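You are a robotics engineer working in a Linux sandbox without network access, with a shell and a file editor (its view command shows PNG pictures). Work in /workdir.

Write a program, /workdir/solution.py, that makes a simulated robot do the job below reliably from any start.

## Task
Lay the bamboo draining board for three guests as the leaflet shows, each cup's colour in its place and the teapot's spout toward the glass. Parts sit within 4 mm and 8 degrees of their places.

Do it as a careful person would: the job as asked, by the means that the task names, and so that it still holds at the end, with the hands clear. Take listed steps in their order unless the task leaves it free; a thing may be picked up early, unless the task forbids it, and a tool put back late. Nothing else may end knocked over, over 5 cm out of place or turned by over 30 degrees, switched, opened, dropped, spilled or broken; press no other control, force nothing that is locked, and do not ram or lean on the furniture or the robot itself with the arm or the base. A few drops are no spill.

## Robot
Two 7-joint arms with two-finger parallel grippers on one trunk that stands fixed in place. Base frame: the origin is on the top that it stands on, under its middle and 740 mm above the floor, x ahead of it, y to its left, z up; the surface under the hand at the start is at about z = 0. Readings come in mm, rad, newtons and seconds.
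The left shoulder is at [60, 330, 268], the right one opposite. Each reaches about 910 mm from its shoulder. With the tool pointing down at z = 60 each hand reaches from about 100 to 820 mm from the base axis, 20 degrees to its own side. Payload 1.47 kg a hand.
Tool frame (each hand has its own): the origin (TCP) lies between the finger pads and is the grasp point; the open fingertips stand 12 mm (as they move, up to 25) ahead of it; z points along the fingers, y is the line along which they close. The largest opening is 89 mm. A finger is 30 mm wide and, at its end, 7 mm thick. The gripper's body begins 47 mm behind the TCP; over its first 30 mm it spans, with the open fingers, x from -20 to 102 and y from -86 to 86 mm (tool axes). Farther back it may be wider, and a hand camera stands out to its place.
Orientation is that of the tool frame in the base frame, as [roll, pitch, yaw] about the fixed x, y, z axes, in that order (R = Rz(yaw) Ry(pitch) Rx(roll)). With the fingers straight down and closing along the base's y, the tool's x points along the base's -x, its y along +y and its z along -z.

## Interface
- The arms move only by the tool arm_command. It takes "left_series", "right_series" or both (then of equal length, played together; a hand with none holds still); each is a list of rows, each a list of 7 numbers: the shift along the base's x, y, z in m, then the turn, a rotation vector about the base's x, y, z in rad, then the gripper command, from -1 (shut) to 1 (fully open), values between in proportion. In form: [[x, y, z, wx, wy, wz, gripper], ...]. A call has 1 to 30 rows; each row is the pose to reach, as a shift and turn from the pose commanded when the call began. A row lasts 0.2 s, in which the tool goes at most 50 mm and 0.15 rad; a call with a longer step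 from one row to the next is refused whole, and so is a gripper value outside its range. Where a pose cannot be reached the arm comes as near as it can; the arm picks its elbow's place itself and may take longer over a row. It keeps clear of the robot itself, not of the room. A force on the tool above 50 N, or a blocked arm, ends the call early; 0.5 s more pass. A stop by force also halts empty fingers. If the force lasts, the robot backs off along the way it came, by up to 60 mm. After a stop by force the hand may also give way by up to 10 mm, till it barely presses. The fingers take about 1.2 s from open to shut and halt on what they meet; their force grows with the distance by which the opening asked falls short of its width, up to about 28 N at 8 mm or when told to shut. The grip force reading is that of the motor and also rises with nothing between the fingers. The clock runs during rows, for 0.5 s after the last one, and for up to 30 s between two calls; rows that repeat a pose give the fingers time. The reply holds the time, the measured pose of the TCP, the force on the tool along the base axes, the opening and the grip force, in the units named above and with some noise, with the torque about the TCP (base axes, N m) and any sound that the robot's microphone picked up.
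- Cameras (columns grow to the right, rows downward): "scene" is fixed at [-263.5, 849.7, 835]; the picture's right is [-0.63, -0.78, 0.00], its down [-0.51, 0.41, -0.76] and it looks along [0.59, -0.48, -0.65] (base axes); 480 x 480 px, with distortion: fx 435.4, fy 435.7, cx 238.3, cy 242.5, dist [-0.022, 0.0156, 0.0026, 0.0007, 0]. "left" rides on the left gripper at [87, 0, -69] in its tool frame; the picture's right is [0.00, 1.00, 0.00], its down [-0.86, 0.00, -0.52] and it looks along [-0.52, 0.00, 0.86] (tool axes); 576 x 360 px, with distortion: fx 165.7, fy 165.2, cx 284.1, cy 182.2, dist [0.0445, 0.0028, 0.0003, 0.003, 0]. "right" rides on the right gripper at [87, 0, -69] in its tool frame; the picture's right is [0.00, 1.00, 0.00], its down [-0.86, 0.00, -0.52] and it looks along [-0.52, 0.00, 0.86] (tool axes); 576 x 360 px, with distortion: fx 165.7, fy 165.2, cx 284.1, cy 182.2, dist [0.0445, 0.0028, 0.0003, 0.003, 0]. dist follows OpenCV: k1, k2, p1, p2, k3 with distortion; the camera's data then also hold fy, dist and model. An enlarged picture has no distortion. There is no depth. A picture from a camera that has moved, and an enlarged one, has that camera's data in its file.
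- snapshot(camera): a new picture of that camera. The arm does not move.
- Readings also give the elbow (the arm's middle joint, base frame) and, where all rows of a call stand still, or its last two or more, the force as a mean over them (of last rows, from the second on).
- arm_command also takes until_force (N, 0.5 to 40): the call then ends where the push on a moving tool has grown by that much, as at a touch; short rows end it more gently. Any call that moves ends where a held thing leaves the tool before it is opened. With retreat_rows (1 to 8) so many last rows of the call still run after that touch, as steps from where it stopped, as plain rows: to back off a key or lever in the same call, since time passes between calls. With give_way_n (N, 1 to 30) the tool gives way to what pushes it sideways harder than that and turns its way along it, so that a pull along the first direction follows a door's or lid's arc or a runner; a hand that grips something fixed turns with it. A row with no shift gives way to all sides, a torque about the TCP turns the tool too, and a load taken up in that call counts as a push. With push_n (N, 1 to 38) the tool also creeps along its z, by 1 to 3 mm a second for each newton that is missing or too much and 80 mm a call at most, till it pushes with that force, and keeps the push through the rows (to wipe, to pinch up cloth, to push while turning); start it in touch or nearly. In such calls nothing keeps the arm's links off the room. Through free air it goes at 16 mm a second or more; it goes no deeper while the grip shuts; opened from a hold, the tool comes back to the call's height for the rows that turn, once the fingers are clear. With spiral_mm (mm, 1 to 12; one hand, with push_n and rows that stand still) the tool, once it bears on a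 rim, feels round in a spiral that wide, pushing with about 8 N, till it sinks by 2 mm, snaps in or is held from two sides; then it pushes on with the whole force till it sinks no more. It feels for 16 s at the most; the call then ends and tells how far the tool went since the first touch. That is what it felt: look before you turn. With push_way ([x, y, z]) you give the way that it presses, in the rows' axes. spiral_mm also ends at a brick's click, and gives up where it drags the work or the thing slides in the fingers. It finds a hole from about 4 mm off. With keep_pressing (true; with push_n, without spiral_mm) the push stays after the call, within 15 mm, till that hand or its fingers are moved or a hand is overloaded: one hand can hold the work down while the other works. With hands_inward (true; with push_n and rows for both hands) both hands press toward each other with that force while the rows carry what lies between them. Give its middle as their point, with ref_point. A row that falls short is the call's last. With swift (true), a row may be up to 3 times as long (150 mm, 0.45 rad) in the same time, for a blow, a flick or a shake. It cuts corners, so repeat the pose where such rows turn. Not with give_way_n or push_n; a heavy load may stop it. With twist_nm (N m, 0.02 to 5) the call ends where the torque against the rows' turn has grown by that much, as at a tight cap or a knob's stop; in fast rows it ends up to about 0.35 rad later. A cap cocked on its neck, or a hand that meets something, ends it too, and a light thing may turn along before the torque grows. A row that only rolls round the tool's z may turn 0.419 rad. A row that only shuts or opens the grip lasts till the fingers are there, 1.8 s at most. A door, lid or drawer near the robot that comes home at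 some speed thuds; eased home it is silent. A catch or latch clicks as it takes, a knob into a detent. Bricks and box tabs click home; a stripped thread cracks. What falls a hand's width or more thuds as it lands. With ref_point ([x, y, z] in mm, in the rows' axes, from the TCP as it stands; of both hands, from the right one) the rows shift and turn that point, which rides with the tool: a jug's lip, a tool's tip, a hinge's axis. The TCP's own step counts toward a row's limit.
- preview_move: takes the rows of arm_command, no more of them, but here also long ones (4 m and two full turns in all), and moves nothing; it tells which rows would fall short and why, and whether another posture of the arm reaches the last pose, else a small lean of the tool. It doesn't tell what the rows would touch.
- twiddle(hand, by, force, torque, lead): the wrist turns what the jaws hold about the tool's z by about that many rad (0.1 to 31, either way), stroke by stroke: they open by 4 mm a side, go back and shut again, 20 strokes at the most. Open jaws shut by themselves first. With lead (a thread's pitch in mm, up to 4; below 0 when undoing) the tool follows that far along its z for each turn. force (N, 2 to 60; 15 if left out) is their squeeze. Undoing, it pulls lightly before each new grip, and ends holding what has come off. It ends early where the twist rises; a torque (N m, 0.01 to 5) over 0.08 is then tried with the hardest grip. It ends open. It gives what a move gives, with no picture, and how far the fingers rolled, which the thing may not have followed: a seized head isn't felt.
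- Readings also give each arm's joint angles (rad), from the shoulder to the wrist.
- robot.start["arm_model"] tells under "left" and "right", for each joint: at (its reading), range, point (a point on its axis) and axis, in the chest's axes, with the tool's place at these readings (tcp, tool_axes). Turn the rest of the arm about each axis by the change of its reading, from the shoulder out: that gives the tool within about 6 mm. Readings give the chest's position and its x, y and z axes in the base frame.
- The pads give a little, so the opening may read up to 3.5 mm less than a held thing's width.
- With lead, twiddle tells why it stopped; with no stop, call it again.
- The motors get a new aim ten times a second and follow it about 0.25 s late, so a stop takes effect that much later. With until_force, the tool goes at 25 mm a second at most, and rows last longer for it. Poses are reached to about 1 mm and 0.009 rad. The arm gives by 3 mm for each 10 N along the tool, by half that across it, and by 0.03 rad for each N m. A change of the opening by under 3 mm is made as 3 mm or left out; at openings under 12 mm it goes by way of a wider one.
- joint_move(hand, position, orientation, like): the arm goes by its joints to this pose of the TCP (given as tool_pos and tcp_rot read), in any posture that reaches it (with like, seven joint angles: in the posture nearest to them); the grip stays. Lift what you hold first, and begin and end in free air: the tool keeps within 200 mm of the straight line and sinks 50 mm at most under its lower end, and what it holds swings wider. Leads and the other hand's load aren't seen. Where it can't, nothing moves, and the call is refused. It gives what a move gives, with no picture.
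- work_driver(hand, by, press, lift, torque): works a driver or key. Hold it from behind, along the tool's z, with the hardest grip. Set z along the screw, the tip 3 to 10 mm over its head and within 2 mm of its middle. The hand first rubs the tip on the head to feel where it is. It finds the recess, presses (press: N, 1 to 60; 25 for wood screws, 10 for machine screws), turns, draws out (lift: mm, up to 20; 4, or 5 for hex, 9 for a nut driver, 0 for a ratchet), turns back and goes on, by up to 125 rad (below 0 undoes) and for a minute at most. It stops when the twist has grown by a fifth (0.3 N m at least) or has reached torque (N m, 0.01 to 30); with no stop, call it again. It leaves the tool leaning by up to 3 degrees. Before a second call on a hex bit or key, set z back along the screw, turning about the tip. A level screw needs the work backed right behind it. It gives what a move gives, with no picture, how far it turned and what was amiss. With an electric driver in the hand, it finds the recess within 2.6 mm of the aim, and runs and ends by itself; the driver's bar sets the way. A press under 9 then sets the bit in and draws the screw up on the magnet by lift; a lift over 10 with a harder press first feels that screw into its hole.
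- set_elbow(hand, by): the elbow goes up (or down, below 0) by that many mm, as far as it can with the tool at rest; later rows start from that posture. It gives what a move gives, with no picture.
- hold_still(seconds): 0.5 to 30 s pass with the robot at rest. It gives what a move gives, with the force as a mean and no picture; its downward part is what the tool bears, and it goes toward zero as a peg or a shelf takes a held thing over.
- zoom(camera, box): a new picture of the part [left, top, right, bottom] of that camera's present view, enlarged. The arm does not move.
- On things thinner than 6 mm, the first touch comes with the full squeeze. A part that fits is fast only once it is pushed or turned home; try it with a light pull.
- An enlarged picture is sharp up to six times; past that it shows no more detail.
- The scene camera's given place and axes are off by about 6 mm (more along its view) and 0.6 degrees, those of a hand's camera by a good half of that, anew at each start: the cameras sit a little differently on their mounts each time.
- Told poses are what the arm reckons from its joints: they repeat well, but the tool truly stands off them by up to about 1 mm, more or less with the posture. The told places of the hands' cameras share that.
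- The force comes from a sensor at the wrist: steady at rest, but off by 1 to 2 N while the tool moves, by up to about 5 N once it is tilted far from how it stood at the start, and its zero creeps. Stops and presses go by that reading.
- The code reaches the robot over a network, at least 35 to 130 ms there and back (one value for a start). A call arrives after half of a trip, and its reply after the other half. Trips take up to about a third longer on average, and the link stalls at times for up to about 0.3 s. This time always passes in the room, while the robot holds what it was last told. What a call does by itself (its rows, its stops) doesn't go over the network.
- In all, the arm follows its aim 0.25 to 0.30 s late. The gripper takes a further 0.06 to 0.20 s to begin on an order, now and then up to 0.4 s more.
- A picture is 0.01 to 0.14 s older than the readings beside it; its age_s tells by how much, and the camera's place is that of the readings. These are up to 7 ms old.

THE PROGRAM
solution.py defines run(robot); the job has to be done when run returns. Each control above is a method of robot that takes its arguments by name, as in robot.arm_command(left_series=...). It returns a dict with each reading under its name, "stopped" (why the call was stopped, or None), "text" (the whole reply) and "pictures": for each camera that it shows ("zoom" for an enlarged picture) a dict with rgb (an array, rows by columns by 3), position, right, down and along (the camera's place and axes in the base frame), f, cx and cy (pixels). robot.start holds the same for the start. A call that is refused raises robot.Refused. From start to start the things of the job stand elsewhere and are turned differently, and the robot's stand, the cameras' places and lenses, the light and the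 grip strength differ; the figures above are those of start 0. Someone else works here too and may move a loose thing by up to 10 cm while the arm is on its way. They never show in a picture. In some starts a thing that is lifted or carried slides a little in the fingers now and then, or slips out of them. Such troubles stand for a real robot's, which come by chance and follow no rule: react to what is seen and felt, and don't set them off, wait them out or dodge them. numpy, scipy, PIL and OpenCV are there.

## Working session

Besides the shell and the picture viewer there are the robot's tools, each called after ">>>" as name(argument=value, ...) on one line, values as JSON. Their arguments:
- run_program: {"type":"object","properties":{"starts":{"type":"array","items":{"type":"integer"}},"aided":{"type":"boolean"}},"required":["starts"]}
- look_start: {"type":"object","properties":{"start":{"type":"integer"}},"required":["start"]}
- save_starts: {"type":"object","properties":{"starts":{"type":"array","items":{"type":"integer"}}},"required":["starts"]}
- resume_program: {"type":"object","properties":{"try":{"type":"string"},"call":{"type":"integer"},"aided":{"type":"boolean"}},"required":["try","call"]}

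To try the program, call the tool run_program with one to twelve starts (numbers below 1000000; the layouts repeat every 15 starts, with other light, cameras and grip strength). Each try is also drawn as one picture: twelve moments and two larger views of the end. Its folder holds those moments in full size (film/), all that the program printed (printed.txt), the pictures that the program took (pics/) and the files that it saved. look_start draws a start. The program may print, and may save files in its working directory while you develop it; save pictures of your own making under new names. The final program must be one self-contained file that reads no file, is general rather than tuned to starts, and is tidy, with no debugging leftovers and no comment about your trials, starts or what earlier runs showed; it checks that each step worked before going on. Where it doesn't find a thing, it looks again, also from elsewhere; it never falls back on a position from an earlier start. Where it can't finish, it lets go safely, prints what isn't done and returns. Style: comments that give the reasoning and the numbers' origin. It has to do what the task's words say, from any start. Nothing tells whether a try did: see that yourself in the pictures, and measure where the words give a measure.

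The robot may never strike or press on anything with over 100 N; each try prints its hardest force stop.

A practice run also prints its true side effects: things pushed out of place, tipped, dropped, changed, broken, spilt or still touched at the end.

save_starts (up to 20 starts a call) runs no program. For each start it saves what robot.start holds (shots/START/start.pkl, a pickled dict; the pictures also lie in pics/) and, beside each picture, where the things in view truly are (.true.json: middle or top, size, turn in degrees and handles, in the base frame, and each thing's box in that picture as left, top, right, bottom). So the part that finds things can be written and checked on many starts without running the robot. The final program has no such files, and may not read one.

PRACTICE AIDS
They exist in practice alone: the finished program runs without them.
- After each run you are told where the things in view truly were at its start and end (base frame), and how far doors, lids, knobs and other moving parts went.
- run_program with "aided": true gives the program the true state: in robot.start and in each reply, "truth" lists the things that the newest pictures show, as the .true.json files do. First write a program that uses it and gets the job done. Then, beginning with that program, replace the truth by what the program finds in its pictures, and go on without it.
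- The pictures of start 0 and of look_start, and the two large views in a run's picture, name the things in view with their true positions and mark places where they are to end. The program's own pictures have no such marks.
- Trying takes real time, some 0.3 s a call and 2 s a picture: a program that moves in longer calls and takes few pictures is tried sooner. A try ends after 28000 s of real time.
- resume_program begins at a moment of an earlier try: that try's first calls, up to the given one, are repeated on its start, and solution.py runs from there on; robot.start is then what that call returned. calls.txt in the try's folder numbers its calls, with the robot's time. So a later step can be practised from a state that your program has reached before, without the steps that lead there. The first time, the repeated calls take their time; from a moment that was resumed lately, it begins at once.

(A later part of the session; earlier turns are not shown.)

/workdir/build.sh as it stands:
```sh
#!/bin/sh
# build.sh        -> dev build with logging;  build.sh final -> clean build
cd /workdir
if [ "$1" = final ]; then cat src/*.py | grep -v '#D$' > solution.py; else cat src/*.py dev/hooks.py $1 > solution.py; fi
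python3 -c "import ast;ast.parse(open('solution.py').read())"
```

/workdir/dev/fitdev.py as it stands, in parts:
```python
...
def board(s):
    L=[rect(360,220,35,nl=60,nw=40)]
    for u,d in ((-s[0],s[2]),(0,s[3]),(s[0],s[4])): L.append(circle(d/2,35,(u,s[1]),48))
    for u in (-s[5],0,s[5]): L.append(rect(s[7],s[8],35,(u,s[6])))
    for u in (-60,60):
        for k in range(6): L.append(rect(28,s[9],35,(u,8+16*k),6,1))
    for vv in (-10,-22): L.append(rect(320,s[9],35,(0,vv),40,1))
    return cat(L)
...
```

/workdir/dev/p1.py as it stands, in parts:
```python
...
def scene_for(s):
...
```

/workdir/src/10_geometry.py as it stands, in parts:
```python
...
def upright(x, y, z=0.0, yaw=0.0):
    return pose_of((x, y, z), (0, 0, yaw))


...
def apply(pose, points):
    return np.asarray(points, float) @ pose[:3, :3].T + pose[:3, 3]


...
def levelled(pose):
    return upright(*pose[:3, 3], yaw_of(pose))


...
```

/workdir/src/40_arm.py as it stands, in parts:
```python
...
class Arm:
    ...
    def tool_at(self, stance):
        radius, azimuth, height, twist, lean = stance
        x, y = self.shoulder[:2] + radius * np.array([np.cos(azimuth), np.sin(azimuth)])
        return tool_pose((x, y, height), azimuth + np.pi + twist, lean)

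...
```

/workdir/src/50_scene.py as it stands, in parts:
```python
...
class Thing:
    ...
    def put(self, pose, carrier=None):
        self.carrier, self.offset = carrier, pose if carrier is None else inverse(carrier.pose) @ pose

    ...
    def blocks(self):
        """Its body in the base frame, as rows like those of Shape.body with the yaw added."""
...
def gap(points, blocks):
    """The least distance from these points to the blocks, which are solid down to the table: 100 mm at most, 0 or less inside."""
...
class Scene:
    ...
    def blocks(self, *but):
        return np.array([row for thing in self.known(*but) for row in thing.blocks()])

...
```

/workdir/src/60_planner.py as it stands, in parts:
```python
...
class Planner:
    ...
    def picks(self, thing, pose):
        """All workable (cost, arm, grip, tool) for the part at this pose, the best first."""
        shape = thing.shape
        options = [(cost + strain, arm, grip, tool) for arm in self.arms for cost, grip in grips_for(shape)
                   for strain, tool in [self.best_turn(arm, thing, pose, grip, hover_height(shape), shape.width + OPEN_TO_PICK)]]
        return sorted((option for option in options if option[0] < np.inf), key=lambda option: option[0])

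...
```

```bash
cd /workdir && cat src/30_vision.py
```

```text
# ---------------------------------------------------------------------------
# Seeing.  Everything is found by its edges: they hold under any light.
# ---------------------------------------------------------------------------

def camera_pose(picture):
    axes = np.array([picture["right"], picture["down"], picture["along"]]).T
    return pose_of(picture["position"], Rotation.from_matrix(axes).as_rotvec())


def slopes(image, blur):
    smooth = cv2.GaussianBlur(image, (0, 0), blur)
    return cv2.Sobel(smooth, cv2.CV_32F, 1, 0, scale=1 / 8), cv2.Sobel(smooth, cv2.CV_32F, 0, 1, scale=1 / 8)


def faint_slope(squares):
    """The slope at which an edge counts half.  Most pixels show plain surfaces, so the median is the grain's."""
    return 0.5 + 2.5 * np.sqrt(np.median(squares))


class View:
    """An enlarged (and so undistorted) picture of a hand camera."""

    def __init__(self, picture, tool, opening, mount):
        self.rgb = picture["rgb"]
        self.tool, self.told = tool, camera_pose(picture)
        self.camera = self.told @ mount
        self.f, self.centre = picture["f"], np.array([picture["cx"], picture["cy"]])
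        gx, gy = slopes(self.rgb.astype(np.float32), 1.0)
        self.faint = faint_slope((gx ** 2 + gy ** 2).sum(axis=2))
        self.free = np.zeros(self.rgb.shape[:2], np.uint8)
        self.free[3:-3, 3:-3] = 1
        for box in finger_boxes(opening) + HAND_BOXES[:1]:
            self.hide(self.free, apply(tool, corners(box)))

    @property
    def eye(self):
        return self.camera[:3, 3]

    def project(self, points):
        """Pixels and depths of points of the base frame."""
        local = (points - self.eye) @ self.camera[:3, :3]
        depth = local[..., 2]
        return self.centre + self.f * local[..., :2] / np.maximum(depth, 1e-3)[..., None], depth

    def hide(self, mask, points):
        """Clear the part of the mask that the hull of these points covers."""
        pixels, depth = self.project(points)
        if (depth > 5).sum() > 2:
            hull = cv2.convexHull(np.round(pixels[depth > 5]).astype(np.int32))
            cv2.fillConvexPoly(mask, hull, 0)
            cv2.polylines(mask, [hull], True, 0, 7)

    def behind(self, hulls):
        """The same view, less what the given bodies hide."""
        other = object.__new__(View)
        other.__dict__.update(self.__dict__, free=self.free.copy())
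        for hull in hulls:
            other.hide(other.free, hull)
        return other

    def shows(self, points):
        pixels, depth = self.project(points)
        height, width = self.free.shape
        column = np.clip(np.round(pixels[..., 0]), 0, width - 1).astype(int)
        row = np.clip(np.round(pixels[..., 1]), 0, height - 1).astype(int)
        return (depth > 10) & (self.free[row, column] > 0)

    def across(self, outline, offsets):
        """The colour slopes across and along an outline, at these pixel offsets to its side."""
        pixels = self.project(outline[:, :3])[0]
        along = self.project(outline[:, :3] + 0.1 * outline[:, 3:6])[0] - pixels
        along /= np.linalg.norm(along, axis=1, keepdims=True) + 1e-12
        left = np.c_[along[:, 1], -along[:, 0]]
        spots = (pixels[:, None] + offsets[None, :, None] * left[:, None]).astype(np.float32)
        # The slopes are worked out afresh for just this patch, since a survey holds a hundred pictures at once.
        x0, y0 = np.maximum(spots.min(axis=(0, 1)) - 5, 0).astype(int).tolist()
        x1, y1 = (spots.max(axis=(0, 1)) + 7).astype(int)
        gx, gy = (cv2.remap(g, spots[..., 0] - x0, spots[..., 1] - y0, cv2.INTER_LINEAR)
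                  for g in slopes(self.rgb[y0:y1, x0:x1].astype(np.float32), 1.0))
        return (gx * left[:, None, :1] + gy * left[:, None, 1:],
                gx * along[:, None, :1] + gy * along[:, None, 1:], left)

    def probe(self, outline, reach):
        """For each edge point in sight, the picture's nearest edge within reach (mm).

        Gives the points, how their pixels move across the edge as they move,
        the pixel offsets to the edges found, and weights.
        """
        outline = outline[self.shows(outline[:, :3])]
        if len(outline) == 0:
            return np.zeros((0, 3)), np.zeros((0, 3)), np.zeros(0), np.zeros(0)
        pixels, depth = self.project(outline[:, :3])
        span = np.clip(reach * self.f / depth, 1.5, 60)
        offsets = np.arange(-np.ceil(span.max()) - 1, np.ceil(span.max()) + 2)
        slope, _, left = self.across(outline, offsets)
        size = np.linalg.norm(slope, axis=2)
        inner = size[:, 1:-1]
        peak = (inner >= size[:, :-2]) & (inner > size[:, 2:]) & (np.abs(offsets[1:-1]) <= span[:, None])
        peak &= slope[:, 1:-1].sum(axis=2) * outline[:, 6:] >= 0
        best = (inner * peak * np.exp(-(offsets[1:-1] / span[:, None]) ** 2)).argmax(axis=1)
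        rows = np.arange(len(outline))
        before, at, after = (size[rows, best + k] for k in range(3))
        found = peak[rows, best]
        offset = offsets[best + 1] + found * 0.5 * (before - after) / np.minimum(before - 2 * at + after, -1e-9)
        ray = (pixels - self.centre) / self.f
        rate = (self.f / depth)[:, None] * np.c_[left, -(left * ray).sum(axis=1)] @ self.camera[:3, :3].T
        return outline[:, :3], rate, offset * found, found * at ** 2 / (at ** 2 + self.faint ** 2)

    def agreement(self, outline):
        """For each edge point in sight: near 1 on an edge of its direction, near 0 by chance."""
        outline = outline[self.shows(outline[:, :3])]
        if len(outline) == 0:
            return np.zeros(0)
        across, along, _ = self.across(outline, np.array([-0.5, 0.0, 0.5]))
        across, along = (across ** 2).sum(axis=(1, 2)), (along ** 2).sum(axis=(1, 2))
        return (across - along) / (across + along + 3 * self.faint ** 2)

    def from_above(self, grid):
        """The edges on a level grid of points, and how much this picture counts at each.

        An edge is a complex number of up to unit size at twice its normal's
        angle, which makes it the same whichever side is the brighter.
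        """
        step = grid[0, 1, 0] - grid[0, 0, 0]
        pixels, depth = self.project(grid)
        rise = self.eye[2] - grid[0, 0, 2]
        # Pixels to a grid step, in the direction that perspective shortens most.
        detail = step * self.f * rise / np.maximum(depth * np.linalg.norm(grid - self.eye, axis=2), 1)
        weight = ndimage.minimum_filter(self.shows(grid), 5) * np.clip(1.4 * detail - 0.4, 0, 1)
        if not weight.any():
            return 0.0, 0.0
        image = cv2.GaussianBlur(self.rgb.astype(np.float32), (0, 0), 0.4 * np.median(detail[weight > 0]))
        gx, gy = slopes(cv2.remap(image, pixels.astype(np.float32), None, cv2.INTER_LINEAR), 0.7)
        squares = (gx ** 2 + gy ** 2).sum(axis=2)
        return weight * ((gx + 1j * gy) ** 2).sum(axis=2) / (squares + faint_slope(squares[weight > 0]) ** 2), weight


def edge_map(views, grid):
    """The mean of the pictures' edges on a level grid.  Only edges at that height agree between pictures."""
    total, weights = np.zeros(grid.shape[:2], np.complex64), np.full(grid.shape[:2], 0.3)
    for view in views:
        shown = ndimage.binary_dilation(view.shows(grid[::12, ::12]))
        if shown.any():
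            part = tuple(slice(12 * cut.start, 12 * cut.stop) for cut in ndimage.find_objects(shown.astype(int))[0])
            edges, weight = view.from_above(grid[part])
            total[part] += edges
            weights[part] += weight
    return total / weights.astype(np.float32)


def search(shape, views, area, count, floor=0.0, yaws=None):
    """The likeliest poses of a shape that stands upright on a floor, within an area (x0, x1, y0, y1)."""
    step, edges = shape.grain, shape.plan
    reach = np.hypot(edges[:, 0], edges[:, 1]).max()
    margin = int(reach / step) + 4
    xs, ys = (low + step * (np.arange(fft.next_fast_len(int((high - low) / step) + 2 * margin + 1)) - margin)
              for low, high in (area[:2], area[2:]))
    grid = np.stack(np.broadcast_arrays(xs, ys[:, None], floor + edges[0, 2]), axis=2)
    spectrum = fft.fft2(edge_map(views, grid))
    if yaws is None:
        # In turns that move the farthest edge by two grid steps; a teapot's rim is round like a cup's.
        yaws = np.arange(0, shape.period, 2 * step / reach) if shape.period and shape.tubes is None else [0.0]
    best, best_yaw = np.full(spectrum.shape, -1.0), np.zeros(spectrum.shape)
    for yaw in yaws:
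        turned = carried(upright(0, 0, 0, yaw), edges)
        columns, rows = np.round(turned[:, :2] / step).astype(int).T
        template = np.zeros_like(spectrum)
        np.add.at(template, (rows, columns), -(turned[:, 3] + 1j * turned[:, 4]) ** 2)
        score = fft.ifft2(spectrum * fft.fft2(template).conj()).real
        best_yaw[score > best] = yaw
        best = np.maximum(best, score)
    best[(ys < area[2]) | (ys > area[3])] = -1
    best[:, (xs < area[0]) | (xs > area[1])] = -1
    peaks = np.argwhere((best == ndimage.maximum_filter(best, 21)) & (best > 0.05 * len(edges)))
    return [upright(xs[column], ys[row], floor, best_yaw[row, column])
            for row, column in sorted(peaks, key=lambda peak: -best[tuple(peak)])[:count]]


def robust_step(jacobian, offset, weight, spread, so_far, scale):
    """One Gauss-Newton step that disregards offsets well over scale (pixels).

    spread tells how far each unknown is likely to lie from its first guess,
    and so_far how far it has gone already.
    """
    step, trust = np.zeros(len(spread)), weight
    for _ in range(6):
        weighted = jacobian.T * trust
        step = np.linalg.solve(weighted @ jacobian + np.diag(1 / spread ** 2),
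                               weighted @ offset - so_far / spread ** 2)
        trust = weight / (1 + ((offset - jacobian @ step) / scale) ** 2) ** 2
    return step


def rigid_jacobian(points, rate, origin):
    return np.c_[rate, np.cross(points - origin, rate)]


def fit(shape, pose, views, spread, reaches=(2.5, 1.5, 1.0, 0.6)):
    """The pose, near the given one, at which a shape's edges lie on those of the pictures."""
    spread, so_far = np.maximum(spread * (1, 1, 1, 1, 1, shape.period > 0), 1e-6), np.zeros(6)
    for reach in reaches if views else ():
        points, rate, offset, weight = (np.concatenate(column) for column in zip(
            *(view.probe(shape.outline_from(pose, view.eye), reach) for view in views)))
        if weight.sum() < 5:
            break
        scale = np.maximum(0.6, 0.4 * reach * np.linalg.norm(rate, axis=1))
        step = robust_step(rigid_jacobian(points, rate, pose[:3, 3]), offset, weight, spread, so_far, scale)
        pose, so_far = nudged(pose, step), so_far + step
    return pose


def support(shape, pose, views):
    """How well the pictures bear a pose out (0 to 1), and how much of the shape they show (1: all, once)."""
    outlines = [shape.outline_from(pose, view.eye) for view in views]
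    values = np.concatenate([view.agreement(outline) for view, outline in zip(views, outlines)])
    return (values.mean() if len(values) else 0.0), len(values) / len(outlines[0])


def showing(shape, pose, views):
    return [view for view in views if view.shows(apply(pose, shape.plan[::4, :3])).any()]


def spout_turned(shape, pose, views):
    """The teapot's pose turned so that its spout and handle lie on those of the pictures."""
    def score(turned):
        values = np.concatenate([view.agreement(shape.tube_outline(turned, view.eye)) for view in views])
        return values.sum() / (len(values) + 30)
    return max((pose @ upright(0, 0, 0, yaw) for yaw in np.radians(np.arange(0, 360, 2))), key=score)


# How far a fit may go along and about x, y and z: on its floor, at any height, or tipped as well.
FLAT = np.array([3, 3, 0, 0, 0, 0.05])
UPRIGHT = np.array([3, 3, 3, 0, 0, 0.05])
ASKEW = np.array([3, 3, 3, 0.1, 0.1, 0.05])


def best_fit(shape, guesses, views, freedom, reaches=(2.5, 1.5, 1.0, 0.6)):
    """The best pose that a fit reaches from these guesses, its support, and how much of it shows."""
    best = None, 0.0, 0.0
    for guess in guesses if views else []:
        if shape.tubes is not None:
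            guess = spout_turned(shape, fit(shape, guess, views, freedom, reaches), views)
        pose = shape.turned_like(fit(shape, guess, views, freedom, reaches), guess)
        score, seen = support(shape, pose, views)
        if best[0] is None or score > best[1]:
            best = pose, score, seen
    return best


def refit_lying(shape, pose, views):
    """A fit to a part on its side easily takes one end for the other, or a shoulder for an end: try the neighbouring poses."""
    steps = [upright(*step) for step in ((0, 0, 0, np.pi), (10, 0), (-10, 0), (0, 5), (0, -5), (0, 0, 0, 0.3), (0, 0, 0, -0.3))]
    best, tries = (pose, 0.0), [pose, pose @ steps[0]]
    while True:
        other = best_fit(shape, [fit(shape, guess, views, 3 * FLAT, (8, 5, 3)) for guess in tries], views, ASKEW)
        if other[1] < best[1] + 0.03:
            return best[0]
        best, tries = other, [upright(*other[0][:2, 3], pose[2, 3], yaw_of(other[0])) @ step for step in steps]


def tipped_ways(shape, pose, eye):
    """Guesses that look alike from this eye, for a part that leans on its seat's edge or has slid in the fingers.

    A rim is 3 mm wide, so a fit from farther off than 2 mm would take one of its edges for the other.
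    """
    top = pose_of((0, 0, shape.edges[0, 2]))
    sight = eye - (pose @ top)[:3, 3]
    return [nudged(pose @ top, (*(sight * rise / sight[2]), *turn, 0)) @ inverse(top) for rise in (-8, -4, 0, 4, 8)
            for turn in ((0, 0), (0.15, 0), (-0.15, 0), (0, 0.15), (0, -0.15))]


def slid_ways(pose):
    """Guesses for a part that has sunk between the pads, or has been pushed up between them."""
    return [raised(pose, rise) for rise in range(-27, 21, 3)]


def swivelled_ways(pose, tool, opening):
    """Guesses for a part that has turned between the pads, about their middles or their corners."""
    hinges = [tool @ pose_of((x, 0, fingertip(opening) - 6)) for x in (-10, 0, 10)]
    return [hinge @ pose_of(turn=(0, angle, 0)) @ inverse(hinge) @ pose for hinge in hinges for angle in np.arange(-1.5, 1.6, 0.15)]


def tint_inside(shape, pose, views):
    """A cup's colour as in TINTS.  Its rim often glares white, its inside does not."""
    points = apply(pose, np.vstack([circle(share * shape.width / 2, shape.height)[:, :3] for share in (0.2, 0.4, 0.6)]))
    colours = np.vstack([view.rgb[rows, columns] for view in views
                         for columns, rows in [np.round(view.project(points[view.shows(points)])[0]).astype(int).T]])
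    colours = colours[colours.max(axis=1) < 250]
    return np.median(np.diff(np.log(colours + 10.0)), axis=0) if len(colours) else np.array(TINTS["white"])


def fit_mount(board, pose, views):
    """How a hand camera truly sits on its mount, from views of the board with the wrist turned.

    The board lies level at a known height, which gives the camera's height and
    tilt; that it must not seem to move as the wrist turns gives the rest.
    """
    # The mount is said to be off by some 4 mm and 0.35 degrees.
    spread = np.array([50, 50, 1e-6, 1e-6, 1e-6, 0.1, 4, 4, 5, 0.007, 0.007, 0.007])
    mount, so_far = np.eye(4), np.zeros(12)
    for reach in (12, 8, 6, 4, 3, 2, 1.5, 1, 0.7):
        blocks = []
        for view in views:
            view.camera = view.told @ mount
            points, rate, offset, weight = view.probe(board.outline_from(pose, view.eye), reach)
            of_camera = -rigid_jacobian(points, rate, view.eye) @ np.kron(np.eye(2), view.told[:3, :3])
            blocks.append((np.c_[rigid_jacobian(points, rate, pose[:3, 3]), of_camera], offset, weight))
        jacobian, offset, weight = (np.concatenate(column) for column in zip(*blocks))
        scale = np.maximum(0.6, 0.4 * reach * np.linalg.norm(jacobian[:, :3], axis=1))
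        step = robust_step(jacobian, offset, weight, spread, so_far, scale)
        pose, mount, so_far = nudged(pose, step[:6]), nudged(mount, step[6:]), so_far + step
    for view in views:
        view.camera = view.told @ mount
    return mount, pose
```

```bash
cd /workdir && cat src/40_arm.py src/50_scene.py
```

```text
# ---------------------------------------------------------------------------
# The arms.
# ---------------------------------------------------------------------------

FULL_OPENING = 88.9
# From robot.start["arm_model"]: the links, and where the wrist's centre lies from the TCP.
UPPER_ARM, FOREARM, WRIST_BACK, WRIST_ASIDE = 297.7, 351.2, 247.0, 76.0
ARM_SPAN = (140.0, 644.0)  # shoulder to wrist: its 134 to 649 mm less a margin
MAX_AZIMUTH = 1.15         # farther round, a raised arm comes near the trunk, the other arm or the wall
MAX_TWIST = 2.9            # the last joint ends at 3.05
LINK_RADIUS = 65.0


class Trouble(Exception):
    """A step did not work.  The job goes on from what is seen next."""


class OutOfReach(Trouble):
    pass


class NoRoom(Trouble):
    pass


def fingertip(opening):
    """How far the fingertips stand ahead of the TCP.

    They swing on 55 mm links: 12 mm when wide open, 25 mm when nearly shut.
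    """
    return np.sqrt(55 ** 2 - ((opening - 17) / 2) ** 2) - 29.6


def finger_boxes(opening):
    """Both fingers with their linkage, as boxes in the tool frame (from side views)."""
    inner, tip = opening / 2, fingertip(opening)
    one = [(-15, 15, inner, inner + 7, tip - 12, tip),
           (-15, 15, inner, inner + 15, tip - 42, tip - 12),
           (-13, 13, inner - 2, inner + 22, tip - 56, tip - 42),
           (-10, 10, inner - 8, inner + 36, tip - 68, tip - 54),
           (-10, 10, inner - 8, 57 + opening / 3, tip - 90, tip - 66)]
    return one + [(x0, x1, -y1, -y0, z0, z1) for x0, x1, y0, y1, z0, z1 in one]


# The gripper's body in two steps, the block on its back, the camera, its bracket and the wrist.
HAND_BOXES = [(-26, 26, -52, 52, -85, -47), (-38, 38, -52, 52, -180, -85), (-57, -33, -17, 17, -127, -85),
              (66, 102, -22, 22, -90, -47), (38, 90, -12, 12, -135, -75), (-48, 48, -48, 48, -300, -180)]


@cache
def hand_points(opening):
    """Points at most 14 mm apart all over the hand, in the tool frame."""
    points = []
    for box in finger_boxes(opening) + HAND_BOXES:
        low, high = np.array(box[::2]), np.array(box[1::2])
        grid = np.array(list(itertools.product(*(np.linspace(a, b, int((b - a) / 14) + 2) for a, b in zip(low, high)))))
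        points.append(grid[((grid == low) | (grid == high)).any(axis=1)])
    return np.vstack(points)


def tool_pose(position, heading, lean=0.0):
    """The tool pointing down, its camera looking along heading.

    lean tips it about the line along which the fingers close, so the pads stay
    upright; above 0 it brings the camera's side down.
    """
    return upright(*position, heading) @ pose_of(turn=(0, np.pi - lean, 0))


class Arm:
    """One arm with its gripper and camera.

    A stance is (radius, azimuth, height, twist, lean) about the arm's own
    column; twist is 0 with the camera on the far side.  With the elbow on top
    each of these is close to one joint's work, so a move by the joints passes
    through blends of the two stances.
    """

    def __init__(self, robot, side):
        self.robot, self.side = robot, side
        self.outward = 1 if side == "left" else -1
        start = robot.start
        self.shoulder = np.array(start["arm_model"][side]["point"][0]) + start["chest position"]
        self.lens = start["pictures"][side]
        self.mount = np.eye(4)
        self.read(start)
        self.aim, self.asked = self.pose, self.opening
        self.camera_on_tool = inverse(self.pose) @ camera_pose(self.lens)

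    def read(self, reply):
        self.pose = pose_of(reply[self.side + "_tool_pos"],
                            Rotation.from_euler("xyz", reply[self.side + "_tcp_rot"]).as_rotvec())
        self.opening = reply[self.side + "_grip_width"]
        self.stopped = reply["stopped"]
        self.time, self.reply = reply["time_s"], reply  #D

    @property
    def is_empty(self):
        """Fingers with nothing between them reach the opening that they are asked for."""
        return self.opening < self.asked + 1 or "left the tool" in (self.stopped or "")

    def stance_of(self, tool):
        x, y = tool[:2, 3] - self.shoulder[:2]
        azimuth = np.arctan2(y, x)
        twist = wrap(np.arctan2(-tool[0, 1], tool[1, 1]) - azimuth - np.pi)
        return np.array([np.hypot(x, y), azimuth, tool[2, 3], twist, np.arctan2(-tool[2, 0], -tool[2, 2])])

    def tool_at(self, stance):
        radius, azimuth, height, twist, lean = stance
        x, y = self.shoulder[:2] + radius * np.array([np.cos(azimuth), np.sin(azimuth)])
        return tool_pose((x, y, height), azimuth + np.pi + twist, lean)

    def stretch(self, x, y):
        """How far a point lies off where this arm works most easily: 400 mm out, and ahead rather than aside."""
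        radius, azimuth, *_ = self.stance_of(tool_pose((x, y, 0), 0))
        return abs(radius - 400) + radius * max(0, abs(azimuth) - MAX_AZIMUTH) * 2

    def wrist_at(self, tool):
        behind = apply(tool, (0, 0, -WRIST_BACK))
        home = (self.shoulder - behind) * (1, 1, 0)
        home -= tool[:3, 2] * (home @ tool[:3, 2])
        return behind + WRIST_ASIDE * home / np.linalg.norm(home)

    def slack(self, tool):
        """How far the wrist is inside its reach at this pose; below 0 if it is outside."""
        span = np.linalg.norm(self.wrist_at(tool) - self.shoulder)
        return min(span - ARM_SPAN[0], ARM_SPAN[1] - span)

    def link_points(self, tool):
        """The elbow and the forearm's middle, for a pose within reach."""
        wrist = self.wrist_at(tool)
        span = np.linalg.norm(wrist - self.shoulder)
        ahead = (wrist - self.shoulder) / span
        outward = (tool[:3, 3] - self.shoulder) * (1, 1, 0)
        over = np.cross(np.cross(outward, UP), ahead)
        along = (span ** 2 + UPPER_ARM ** 2 - FOREARM ** 2) / (2 * span)
        elbow = self.shoulder + along * ahead + np.sqrt(UPPER_ARM ** 2 - along ** 2) * over / np.linalg.norm(over)
        return np.array([elbow, (elbow + wrist) / 2])

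    def bend(self, tool):
        """The angle between the forearm and the tool.  Near 0 two joints line up, and the robot may find no way."""
        elbow, middle = self.link_points(tool)
        return np.arccos(np.clip(tool[:3, 2] @ (middle - elbow) / (FOREARM / 2), -1, 1))

    def go(self, tool, control, **arguments):
        """Have this control of the robot bring the tool to a pose; tells whether it got there."""
        try:
            self.read(control(**arguments))
        except self.robot.Refused:
            raise OutOfReach(f"the {self.side} arm finds no way") from None
        # Poses are reached to about 1 mm; after a stop or a shortfall the robot counts from where it is.
        arrived = self.stopped is None and np.linalg.norm(self.pose[:3, 3] - tool[:3, 3]) < 4
        self.aim = tool if arrived else self.pose
        return arrived

    def swing(self, tool):
        """Go by the joints, to the posture with the elbow on top: rows would let it drift sideways."""
        _, azimuth, _, twist, _ = self.stance_of(tool)
        # The right arm is the left one's mirror image, so its joints count the other way.
        like = [-self.outward * azimuth, 0.0, 0.0, 2.0, 0.0, 1.2, self.outward * twist]
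        if not self.go(tool, self.robot.joint_move, hand=self.side, position=tool[:3, 3].tolist(),
                       orientation=Rotation.from_matrix(tool[:3, :3]).as_euler("xyz").tolist(),
                       like=[float(angle) for angle in like]):
            raise Trouble(f"the {self.side} arm stopped on its way")

    def rows(self, tool, step):
        """A straight way to this pose, in rows of at most step (mm) and 0.1 rad."""
        shift = tool[:3, 3] - self.aim[:3, 3]
        turn = Rotation.from_matrix(tool[:3, :3] @ self.aim[:3, :3].T).as_rotvec()
        count = min(30, 1 + int(max(np.linalg.norm(shift) / step, np.linalg.norm(turn) / 0.1)))
        grip = float(np.clip(2 * self.asked / FULL_OPENING - 1, -1, 1))
        return {self.side + "_series": [[*(shift * k / count / 1000).tolist(), *(turn * k / count).tolist(), grip]
                                        for k in range(1, count + 1)]}

    def reaches(self, tool):
        return "every row is in reach" in self.robot.preview_move(**self.rows(tool, 45))["text"]

    def slide(self, tool, step=40.0, **options):
        """Go straight to a pose; tells whether the hand got there."""
        return self.go(tool, self.robot.arm_command, **self.rows(tool, step), **options)

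    def grip(self, opening):
        self.asked = opening
        if abs(opening - self.opening) > 1:
            self.slide(self.aim)

    def zoom(self, box):
        picture = self.robot.zoom(camera=self.side, box=[int(round(side)) for side in box])["pictures"]["zoom"]
        return View(picture, self.pose, self.opening, self.mount)

    def look_wide(self, times):
        """The picture's upper two thirds (the hand fills the rest), in parts enlarged so many times."""
        height, width = np.array(self.lens["rgb"].shape[:2]) / times
        return [self.zoom([column * width, row * height, (column + 1) * width, (row + 1) * height])
                for row in range(int(np.ceil(times * 2 / 3))) for column in range(times)]

    def look_at(self, points):
        """A list of one picture, enlarged just enough to hold these points; empty if they are out of sight."""
        local = apply(inverse(self.pose @ self.camera_on_tool @ self.mount), points)
        local = local[local[:, 2] > 10]
        if len(local) == 0:
            return []
        ray = np.clip(local[:, :2] / local[:, 2:], -2, 2)
        ray *= 1 + self.lens["dist"][0] * (ray ** 2).sum(axis=1, keepdims=True)
        pixels = ray * self.lens["f"] + (self.lens["cx"], self.lens["cy"])
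        size = np.array(self.lens["rgb"].shape[1::-1], float)
        # The gripper's body fills the lowest sixth of the picture.
        low, high = np.maximum(pixels.min(axis=0), 0), np.minimum(pixels.max(axis=0), size * (1, 5 / 6))
        if (high - low).min() < 3:
            return []
        half = size / 2 * max(1 / 6, *((high - low) / size))
        middle = np.clip((low + high) / 2, half, size - half)
        return [self.zoom([*(middle - half), *(middle + half)])]


# ---------------------------------------------------------------------------
# What stands where.
# ---------------------------------------------------------------------------

# Support for a pose: bare wood gives up to 0.3, a round thing of another kind
# up to 0.6, and the thing itself from 0.6 in deep shade to nearly 1.
THERE, FOUND, SURE = 0.4, 0.5, 0.8
# From close by, bare wood gives under 0.1, and a dark part in the hand's shade as little as 0.3.
GONE = 0.22
# A part on its side is told by its silhouette, and any two straight edges side by side give that up to 0.55.
FOUND_LYING = 0.58


class Thing:
    """A thing with the pose that it was last seen in, kept relative to whatever carries it."""

    def __init__(self, name, shape, pose=None, base=None, seat=None, sink=0.0):
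        self.name, self.kind, self.base, self.seat, self.sink = name, shape, base, seat, sink
        self.shape = shape  # its kind, unless it lies on its side
        self.carrier, self.offset = None, pose

    @property
    def pose(self):
        return self.offset if self.carrier is None else self.carrier.pose @ self.offset

    def put(self, pose, carrier=None):
        self.carrier, self.offset = carrier, pose if carrier is None else inverse(carrier.pose) @ pose

    @property
    def state(self):
        return self.shape, self.carrier, self.offset

    @state.setter
    def state(self, state):
        self.shape, self.carrier, self.offset = state

    def swap(self, other):
        self.state, other.state = other.state, self.state

    @property
    def has_fallen(self):
        return self.shape is not self.kind

    def stand_up(self):
        """Count it as an upright part again, wherever it is."""
        self.shape, self.offset = self.kind, self.offset @ self.shape.stands

    @property
    def goal(self):
        return self.base.pose @ self.seat

    def sits(self, pose):
        """Seats leave 1.2 to 2.5 mm of play and are 5 mm deep or more, so a part on a seat's edge stands high or askew."""
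        error = inverse(self.goal) @ self.shape.turned_like(pose, self.goal)
        return (np.hypot(*error[:2, 3]) < 3.5 and -4 < error[2, 3] < 2.5
                and tilt_of(error) < np.radians(3.5) and abs(yaw_of(error)) < np.radians(5))

    @property
    def is_home(self):
        return self.base is None or (self.carrier is self.base and self.base.is_home and self.sits(self.pose))

    def seen_at(self, pose):
        """In its seat a part stands on the seat's floor, which is known better than a picture tells."""
        if self.base.is_home and not self.has_fallen and self.sits(pose):
            self.put(upright(*pose[:2, 3], self.goal[2, 3], yaw_of(pose)), self.base)
        else:
            self.put(pose)

    @property
    def points(self):
        return apply(self.pose, np.vstack(self.shape.hulls))

    @property
    def surround(self):
        """What a picture of it should hold."""
        return 1.2 * self.points - 0.2 * self.points.mean(axis=0)

    def blocks(self):
        """Its body in the base frame, as rows like those of Shape.body with the yaw added."""
        pose, rows = self.pose, []
        for (x, y, length, width, rounding, top, slant), hull in zip(self.shape.body, self.shape.hulls):
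            askew = top / 2 * np.sin(tilt_of(pose))
            rows.append((*apply(pose, (x, y, top / 2))[:2], length, width, rounding + askew,
                         apply(pose, hull)[:, 2].max(), slant, yaw_of(pose)))
        return rows


def gap(points, blocks):
    """The least distance from these points to the blocks, which are solid down to the table: 100 mm at most, 0 or less inside."""
    def sideways(points, blocks):
        x, y, length, width, rounding, _, slant, yaw = blocks.T
        dx, dy, cos, sin = points[:, :1] - x, points[:, 1:2] - y, np.cos(yaw), np.sin(yaw)
        along, across = dx * cos + dy * sin, dy * cos - dx * sin - slant * points[:, 2:]
        return np.hypot(np.maximum(abs(along) - length, 0), np.maximum(abs(across) - width, 0)) - rounding

    middle = points.mean(axis=0, keepdims=True)
    near = blocks[sideways(middle, blocks)[0] < np.linalg.norm(points - middle, axis=1).max() + 100]
    aside, above = sideways(points, near), points[:, 2:] - near[:, 5]
    return np.where(above > 0, np.hypot(np.maximum(aside, 0), above), aside).min(initial=100.0)


def around(pose, reach):
    x, y = pose[:2, 3]
    return x - reach, x + reach, y - reach, y + reach


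class Scene:
    def __init__(self):
        self.stand, self.wall = Thing("stand", STAND, np.eye(4)), Thing("wall", WALL)
        self.board, self.leaflet = Thing("board", BOARD), Thing("leaflet", LEAFLET)
        named = {"board": self.board}
        for name, shape, base, place, sink in STEPS:
            named[name] = Thing(name, shape, None, named[base], upright(*place), sink)
        self.parts = [named[step[0]] for step in STEPS]
        self.table = self.last_loss = None
        self.begun = False  # until a part has been picked up, all are on the table

    def lay_out(self, board):
        self.board.put(board)
        self.last_loss = board
        y = board[1, 3]
        self.wall.put(upright(0, y + TABLE_HALF))
        self.table = (0, TABLE_FRONT, y - TABLE_HALF + 20, y + TABLE_HALF - 20)

    def known(self, *but):
        return [thing for thing in (self.stand, self.wall, self.board, self.leaflet, *self.parts)
                if thing.offset is not None and thing not in but]

    def blocks(self, *but):
        return np.array([row for thing in self.known(*but) for row in thing.blocks()])

    def lost(self):
        return [part for part in self.parts if part.offset is None]

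    def loose(self):
        return [part for part in self.parts if part.offset is not None and part.carrier is None]

    def forget(self, thing):
        """Whatever stood on it is no longer known either."""
        for part in self.parts:
            if part.carrier is thing:
                self.forget(part)
        self.last_loss = thing.pose
        thing.state = thing.kind, None, None

    def unhidden(self, thing, views):
        """These views, less what other things hide of this one: only what stands higher than its edges can."""
        level = apply(thing.pose, thing.shape.edges[:, :3])[:, 2].min()
        hulls = [apply(other.pose, hull) for other in self.known(thing, self.wall) for hull in other.shape.hulls]
        hulls = [np.maximum(hull, (-np.inf, -np.inf, level)) for hull in hulls if hull[:, 2].max() > level + 1]
        return [view.behind(hulls) for view in views]

    def measure(self, thing, views, reach, freedom):
        """The best pose within reach (mm) of where a thing is thought to be, its support, and how much of it shows."""
        if not views:
            return thing.pose, 0.0, 0.0
        shape, guess = thing.shape, thing.pose
        views = self.unhidden(thing, views)
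        best = best_fit(shape, [guess], views, freedom)
        if best[1] < SURE and best[2] > 0:
            guesses = search(shape, views, around(guess, reach), 2, guess[2, 3])
            guesses = [shape.turned_like(pose, guess) for pose in guesses]
            if freedom is ASKEW:
                guesses += [tipped for pose in (guess, *guesses[:1]) for tipped in tipped_ways(shape, pose, views[0].eye)]
            if isinstance(thing.carrier, Arm) and best[1] < FOUND:
                guesses += slid_ways(guess) + swivelled_ways(guess, thing.carrier.pose, shape.width)
            other = best_fit(shape, guesses, views, freedom)
            # A sliver of an outline fits anywhere, so another pose must show enough and be clearly better.
            if other[1] > best[1] + 0.08 and other[2] > min(0.3, best[2]):
                best = other
        log("   measure", dump("measure", views, name=thing.name, guess=guess, result=best, freedom=freedom, held=isinstance(thing.carrier, Arm)), thing.name, "moved", (best[0] - guess)[:3, 3], "tilt", np.degrees(tilt_of(best[0])), "yaw", np.degrees(wrap(yaw_of(best[0]) - yaw_of(guess))), "sup", best[1], "seen", best[2], true_error(thing, best[0]))  #D
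        return best

    def guesses(self, kind, views, area, count):
        """(shape, pose, freedom) for where parts of a kind may be: on the table, or on the board and what is laid on it."""
        board, outline = np.array(self.board.blocks()), self.board.points
        x0, y0 = np.maximum(area[::2], outline[:, :2].min(axis=0))
        x1, y1 = np.minimum(area[1::2], outline[:, :2].max(axis=0))

        def on_table(shape):
            return [pose for pose in search(shape, views, area, count) if gap(pose[None, :3, 3], board) > 0]

        def on_board(shape, levels):
            return [pose for level in levels if self.begun and x0 < x1 and y0 < y1
                    for pose in search(shape, views, (x0, x1, y0, y1), 2, level)]

        # An outline is still found from 3 mm above or below, so levels 6 mm apart miss nothing.
        seats = [part.goal[2, 3] + up for part in self.parts if part.kind is kind and part.base.is_home for up in (0, 6)]
        yield from ((kind, pose, FLAT) for pose in on_table(kind))
        yield from ((kind, pose, ASKEW) for pose in on_board(kind, {6 * round(level / 6) - 1 for level in (29, 35, 41, 47, *seats)}))
        if self.begun and kind in FALLEN:
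            shape = FALLEN[kind]
            for pose in on_table(shape) + on_board(shape, (BOARD_TOP, BOARD_TOP + 10)):
                yield shape, refit_lying(shape, pose, showing(shape, pose, views)), ASKEW

    def find(self, things, views, area):
        """Give poses to these lost parts: the best borne out among those that stand clear of all else."""
        candidates = []
        for kind, count in Counter(thing.kind for thing in things).items():
            # The edges of known parts are accounted for, and could pass for this kind's; but it may stand on some of them.
            bases = [base for part in self.parts if part.kind is kind and part.base.is_home for base in (part.base, part.base.base)]
            hulls = [apply(other.pose, hull) for other in self.known(*bases) if other in self.parts for hull in other.shape.hulls]
            unexplained = [view.behind(hulls) for view in views]
            for shape, pose, freedom in self.guesses(kind, unexplained, area, 3 + 2 * count):
                pose, score, seen = best_fit(shape, [pose], showing(shape, pose, unexplained), freedom)
                if score > (FOUND if shape is kind else FOUND_LYING) and seen > 0.5:
                    # A longer outline is less likely to match by chance, or to match a part of something else.
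                    candidates.append((score * np.sqrt(len(shape.edges)), kind, shape, pose))
        log("   candidates", [(round(c[0] / np.sqrt(len(c[2].edges)), 2), c[1] is not c[2], c[3][:3, 3].round().tolist()) for c in candidates] if len(things) < 4 else "")  #D
        for _, kind, shape, pose in sorted(candidates, key=lambda candidate: -candidate[0]):
            for thing in [thing for thing in things if thing.kind is kind and thing.offset is None][:1]:
                # Its middle, from just above where a seat would hold it, must be free of all else.
                core = np.maximum(np.vstack([shape.hulls[0] * 0.7, (0, 0, 0)]), (-np.inf, -np.inf, thing.sink + 2))
                if gap(apply(pose, core), self.blocks()) > 0:
                    thing.shape = shape
                    thing.put(pose)
        self.sort_by_colour(things, views)
        for thing in things:
            if thing.offset is not None:
                thing.seen_at(thing.pose)
        log("   find", dump("find", views, area=area, names=[thing.name for thing in things], known={thing.name: thing.pose for thing in self.known()}), [(thing.name, None if thing.pose is None else thing.pose[:3, 3].round().tolist()) for thing in things])  #D

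    @staticmethod
    def sort_by_colour(things, views):
        """Share out the poses among the cups of each kind so that each gets the one of its colour."""
        for kind in (AROMA_CUP, TASTING_CUP):
            cups = [thing for thing in things if thing.kind is kind]
            found = [(cup.state, tint_inside(cup.shape, cup.pose, views)) for cup in cups if cup.offset is not None]
            order = min(itertools.permutations(cups, len(found)), key=lambda order: sum(
                np.linalg.norm(tint - TINTS[cup.name.split()[0]]) for cup, (_, tint) in zip(order, found)))
            for cup in cups:
                cup.state = kind, None, None
            for cup, (state, _) in zip(order, found):
                cup.state = state

    def find_leaflet(self, views):
        """It stands beyond the board and faces the robot; its lower edge leads to it."""
        x, y = self.board.pose[:2, 3]
        guesses = search(LEAFLET, views, (x + 110, TABLE_FRONT, y - 300, y + 300), 3, yaws=-np.pi / 2 + np.arange(-0.5, 0.5, 0.02))
        pose, score, _ = best_fit(LEAFLET, guesses, views, FLAT * 7, (30, 20, 12, 8, 5, 3, 2))
        log("   leaflet", pose[:3, 3] if pose is not None else None, score)  #D
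        if score > THERE:
            self.leaflet.put(pose)
```

```bash
cd /workdir && for s in 170 173; do echo == $s; grep -E "plan|TROUBLE|STOPPED|DROP|LANDED" runs/024_start$s/log.txt | cut -c1-200 | tail -32; done; cat dev/p1.py dev/x10.py
```

```text
== 170
  96.0 leaf jar plan 0.0 right [407.76, 0.26, 47.87, -0.0, 0.0] None
 155.4 pot rest plan 0.0 left [328.76, 0.21, 29.44, 0.06, 0.0] None
 192.2 glass plan 0.0 right [394.46, -0.8, 39.44, 0.02, 0.0] None
 226.8 teapot plan 0.92 right [450.88, 1.47, 36.44, -2.69, 0.0] None
 266.3 DROP teapot from [-93.74, 0.11, 125.21]
 270.8 LANDED small clay teapot [-95.66, -1.16, 60.01] tilt 0
 270.8 TROUBLE (move) the teapot has slipped
 310.5 TROUBLE the teapot has slipped
 310.5 TROUBLE no hand has room to move the teapot
 310.5 TROUBLE no hand has room to move the teapot
 310.5 TROUBLE no hand has room to move the teapot
 507.4 TROUBLE no hand has room to move the teapot
 507.4 TROUBLE no hand has room to move the teapot
 507.4 TROUBLE no hand has room to move the teapot
 507.4 TROUBLE no hand has room to move the teapot
 697.1 TROUBLE no hand has room to move the teapot
 697.1 TROUBLE no hand has room to move the teapot
 697.1 TROUBLE no hand has room to move the teapot
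 697.1 TROUBLE no hand has room to move the teapot
 891.2 TROUBLE no hand has room to move the teapot
 891.2 TROUBLE no hand has room to move the teapot
 891.2 TROUBLE no hand has room to move the teapot
== 173
  97.8 leaf jar plan 0.0 left [612.38, -0.83, 47.87, 0.04, 0.0] None
 169.3 pot rest plan 2.1 left [172.31, -1.24, 33.28, 0.19, 0.35] None
 197.2 glass plan 0.0 right [473.32, -0.15, 39.44, -0.12, 0.0] None
 233.2 teapot plan 0.28 left [481.36, 0.39, 36.44, 0.67, 0.0] None
 295.5 sieve plan 0.0 right [311.28, -0.05, 39.73, 0.05, 0.0] None
 320.2 DROP sieve from [172.31, 67.37, 141.92]
 323.5 LANDED steel leaf sieve [173.17, 67.25, 47.91] tilt 0
 323.5 TROUBLE (move) the sieve has slipped
 369.8 TROUBLE the sieve has slipped
 369.8 sieve plan 0.0 left [550.86, -0.94, 75.1, -0.11, 0.0] None
 430.5 lid plan 0.0 left [417.29, -0.0, 43.39, 0.0, 0.0] None
 463.8 green cups' coaster plan 0.22 left [321.02, -0.02, 30.54, 1.47, 0.0] None
 494.6 white cups' coaster plan 0.62 right [689.27, 1.23, 30.54, 0.64, 0.0] None
 536.3 blue cups' coaster plan 2.22 left [205.3, 1.15, 32.75, -2.52, -0.17] None
 567.4 DROP blue cups' coaster from [60.92, -14.88, 139.54]
 570.7 LANDED oblong coaster [59.99, -12.76, 44.25] tilt 0
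 570.7 TROUBLE (move) the blue cups' coaster has slipped
 623.7 TROUBLE the blue cups' coaster has slipped
 623.7 TROUBLE no hand has room to move the blue cups' coaster
 623.7 TROUBLE no hand has room to move the blue cups' coaster
 623.7 TROUBLE no hand has room to move the blue cups' coaster
 678.1 TROUBLE no hand has room to move the blue cups' coaster
 678.1 TROUBLE no hand has room to move the blue cups' coaster
 678.1 TROUBLE no hand has room to move the blue cups' coaster
 678.1 TROUBLE no hand has room to move the blue cups' coaster
 747.4 TROUBLE no hand has room to move the blue cups' coaster
 747.4 TROUBLE no hand has room to move the blue cups' coaster
 747.4 TROUBLE no hand has room to move the blue cups' coaster
 747.4 TROUBLE no hand has room to move the blue cups' coaster
 812.7 TROUBLE no hand has room to move the blue cups' coaster
 812.7 TROUBLE no hand has room to move the blue cups' coaster
 812.7 TROUBLE no hand has room to move the blue cups' coaster
# offline planning on the 15 layouts
import sys; sys.path.insert(0,'/workdir/dev')
from pk import *
import time, json
class R: pass
EXTRA={3:[('stone pot rest',132,540,0)],5:[('green aroma cup',220,-520,0)],6:[('stone pot rest',139,475,0)],10:[('oblong coaster',167,297,0),('green aroma cup',130,-100,0)]}
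def scene_for(s):
    r=R(); r.start=pickle.load(open(f'shots/{s}/start.pkl','rb')); T={}
    for f in glob.glob(f'shots/{s}/pics/*.true.json'):
        j=json.load(open(f)); j=j if isinstance(j,list) else j.get('things',j)
        for t in j: T[(t['name'],tuple(t['centre']))]=t
    T=[(t['name'],*t['centre'][:2],t['yaw']) for t in T.values()]+EXTRA.get(s,[])
    job=Job(r); sc=job.scene; b=[t for t in T if 'board' in t[0]][0]; sc.lay_out(upright(b[1],b[2],0,np.radians(b[3])))
    sc.leaflet.put(upright(*{3:(547.5,160),5:(547.5,-140),10:(549,19),11:(548,160),2:(537,-218),6:(549,61),12:(533,292),13:(546,56),7:(546,237)}.get(s,(545,b[2])),0,-np.pi/2))
    for p in sc.parts:
        key=p.name.split()[-1] if 'cup' not in p.name.split()[-1] else p.name
        t=[t for t in T if key in t[0]]
        if t: T.remove(t[0]); p.put(upright(t[0][1],t[0][2],0,np.radians(t[0][3])))
    return job
if __name__=='__main__':
  for s in map(int,sys.argv[1:]):
    job=scene_for(s); sc=job.scene; pl=job.planner; out=[]; t0=time.time()
    for a in job.arms: a.aim=a.pose=a.tool_at((330,0,450,0,0))
    for p in sc.parts:
        if p.pose is None: p.put(p.goal,p.base); out.append('?'); continue
        for k in range(3):
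            try:
                P=pl.plan(p); pp=p.pose; a=P.arm; hv=raised(P.pick,hover_height(p.shape)); a.opening=min(a.opening,p.shape.width+14); w0=pl.way(a,hv,DETOURS); a.aim=a.pose=P.pick; a.opening=p.shape.width; p.put(p.pose,a); a.aim=a.pose=raised(P.pick,20)
                g=p.goal if P.spot is None else P.spot; st,tool=pl.best_place(a,p,g,inverse(p.offset)); w=pl.way(a,raised(tool,p.sink+HOVER),DETOURS); a.aim=a.pose=raised(tool,50)
                p.put(g,p.base if P.spot is None else None); S=a.stance_of(P.pick)
                out.append(f"{p.name.split()[-2 if 'cup' in p.name.split()[-1] else -1][:3]}:{a.side[0]}{P.cost:.1f}"+(f"L{S[4]:.2f}" if abs(S[4])>.01 else '')+(f"h{w[0][2]-P.pick[2,3]:.0f}" if w[0][2]-P.pick[2,3]>135 else '')+(f'S{(inverse(pp)@P.pick)[0,3]:.0f}' if p.shape is COASTER and abs((inverse(pp)@P.pick)[0,3])>12 else '')+('v' if len(w)>2 else '')+('' if P.spot is None else f'->{P.spot[:2,3].round().tolist()}'))
            except Trouble as e:
                out.append(f'FAIL({e})'); p.put(p.goal,p.base)
            if p.is_home: break
    print(s,f'{time.time()-t0:.0f}s',*out)

# dev only: let parts go in mid-carry, over the board or near its edge
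_rng = np.random.default_rng(int(_tm.time() * 1000) % 2**31)
_victims = list(_rng.choice([s[0] for s in STEPS[1:]], 4, replace=False))
_carry = Job.carry
def _drop_carry(self, thing, spot, sink):
    if thing.name in _victims and spot is None:
        _victims.remove(thing.name); arm = thing.carrier
        _, tool = self.planner.best_place(arm, thing, thing.goal, inverse(thing.offset))
        st = self.planner.way(arm, raised(tool, sink + HOVER), DETOURS)
        board = np.array(self.scene.board.blocks()); opts = []
        for k, (a, b) in enumerate(zip(st, st[1:])):
            for u in np.linspace(0, 1, 40):
                s = a + u * (b - a); p = (arm.tool_at(s) @ thing.offset)[:3, 3]
                if gap(np.array([(p[0], p[1], 0)]), board) < 25: opts.append((k, s))
        k, s = opts[_rng.integers(len(opts))]
        self.follow(arm, list(st[:k + 1]) + [s])
        asked = arm.asked; log('DROP', thing.name, 'from', (inverse(self.scene.board.pose) @ thing.pose)[:3, 3])
        arm.grip(thing.shape.width + 12); arm.slide(raised(arm.aim, 15)); arm.grip(asked)
        v = arm.look_wide(1); key = thing.name.split()[-1]
        T = [t for t in _S['truth'] if key in t['name']]
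        if T:
            t = min(T, key=lambda t: np.hypot(*(np.array(t['centre'][:2]) - thing.pose[:2, 3])))
            log('LANDED', t['name'], apply(inverse(self.scene.board.pose), t['centre']), 'tilt', t.get('tilt')); print('dropped', t['name'], 'tilt', t.get('tilt'), 'z', t['centre'][2])
        raise Trouble(f"the {thing.name} has slipped")
    return _carry(self, thing, spot, sink)
Job.carry = _drop_carry
```

```bash
cd /workdir && cat dev/pk.py | head -30; cat > dev/p5.py <<'EOF'
# offline: a part stands upright at a random place on the board among the parts laid before it; can it be picked?
import sys; sys.path.insert(0,'/workdir/dev')
from p1 import *
rng=np.random.default_rng(1)
N=int(sys.argv[1]); tot=Counter(); bad=Counter()
for it in range(N):
    s=int(rng.choice([0,1,4,5,8,9,13])); job=scene_for(s); sc=job.scene; pl=job.planner
    for a in job.arms: a.aim=a.pose=a.tool_at((330,0,450,0,0))
    k=int(rng.integers(1,15)); p=sc.parts[k]
    for q in sc.parts[:k]: q.put(q.goal,q.base)
    for _ in range(200):
        pose=sc.board.pose@upright(rng.uniform(-165,165),rng.uniform(-95,95),35,rng.normal(0,0.5))
        p.put(pose); hull=apply(pose,np.vstack(p.shape.hulls)); hull[:,2]=36
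        if gap(hull,np.array([r for q in sc.parts[:k] for r in q.blocks()]))>0: break
    else: continue
    name=p.name.split()[-2] if p.name.endswith('cup') else p.name.split()[-1]
    ok=bool(pl.picks(p,levelled(p.pose))); tot[name]+=1; bad[name]+=not ok
print({n:f'{bad[n]}/{tot[n]}' for n in tot}, sum(bad.values()),'/',sum(tot.values()))
EOF
./build.sh && time python3 dev/p5.py 300
```

```text
import pickle, numpy as np, cv2, sys
sys.path.insert(0,'/workdir')
import glob
_ns={}
exec(''.join(open(f).read() for f in sorted(glob.glob('/workdir/src/*.py'))),globals())
def mkview(d):
    pic=dict(rgb=d['rgb'],position=d['told'][:3,3],right=d['told'][:3,0],down=d['told'][:3,1],along=d['told'][:3,2],f=d['f'],cx=d['centre'][0],cy=d['centre'][1])
    v=View(pic,d['tool'],88.9,inverse(d['told'])@d['camera'])
    v.free=np.unpackbits(d['free'])[:v.free.size].reshape(v.free.shape)
    return v
def loadpk(p):
    d=pickle.load(open(p,'rb')); d['views']=[mkview(x) for x in d['views']]; return d
def draw(v,outs,scale=2,mask=True):
    im=cv2.resize(v.rgb,None,fx=scale,fy=scale,interpolation=cv2.INTER_CUBIC).copy()
    if mask:
        m=cv2.resize(v.free,None,fx=scale,fy=scale,interpolation=cv2.INTER_NEAREST)
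        e=cv2.morphologyEx(m,cv2.MORPH_GRADIENT,np.ones((2,2),np.uint8))>0; im[e]=(255,0,255)
    for o in outs:
        px,d=v.project(o[:,:3])
        for p in px[d>5]:
            cv2.circle(im,tuple(np.round(((p+.5)*scale-.5)*16).astype(int)),16,(0,255,0),-1,cv2.LINE_AA,4)
    return im
def sheet(ims,cols,out):
    h=max(i.shape[0] for i in ims); w=max(i.shape[1] for i in ims)
    rows=(len(ims)+cols-1)//cols; S=np.zeros((rows*h,cols*w,3),np.uint8)
    for k,i in enumerate(ims): S[k//cols*h:k//cols*h+i.shape[0],k%cols*w:k%cols*w+i.shape[1]]=i
    cv2.imwrite(out,S[...,::-1])
def log(*a):
    if VERBOSE[0]: print(*[np.round(x, 2).tolist() if isinstance(x, np.ndarray) else (round(float(x), 2) if isinstance(x, (float, np.floating)) else x) for x in a])
VERBOSE=[True]
{'coaster': '15/51', 'lid': '0/24', 'aroma': '11/56', 'sieve': '3/24', 'rest': '0/28', 'tasting': '14/75', 'glass': '0/23', 'teapot': '2/19'} 45 / 300
real	2m47.656s
user	2m46.129s
sys	0m0.642s
```

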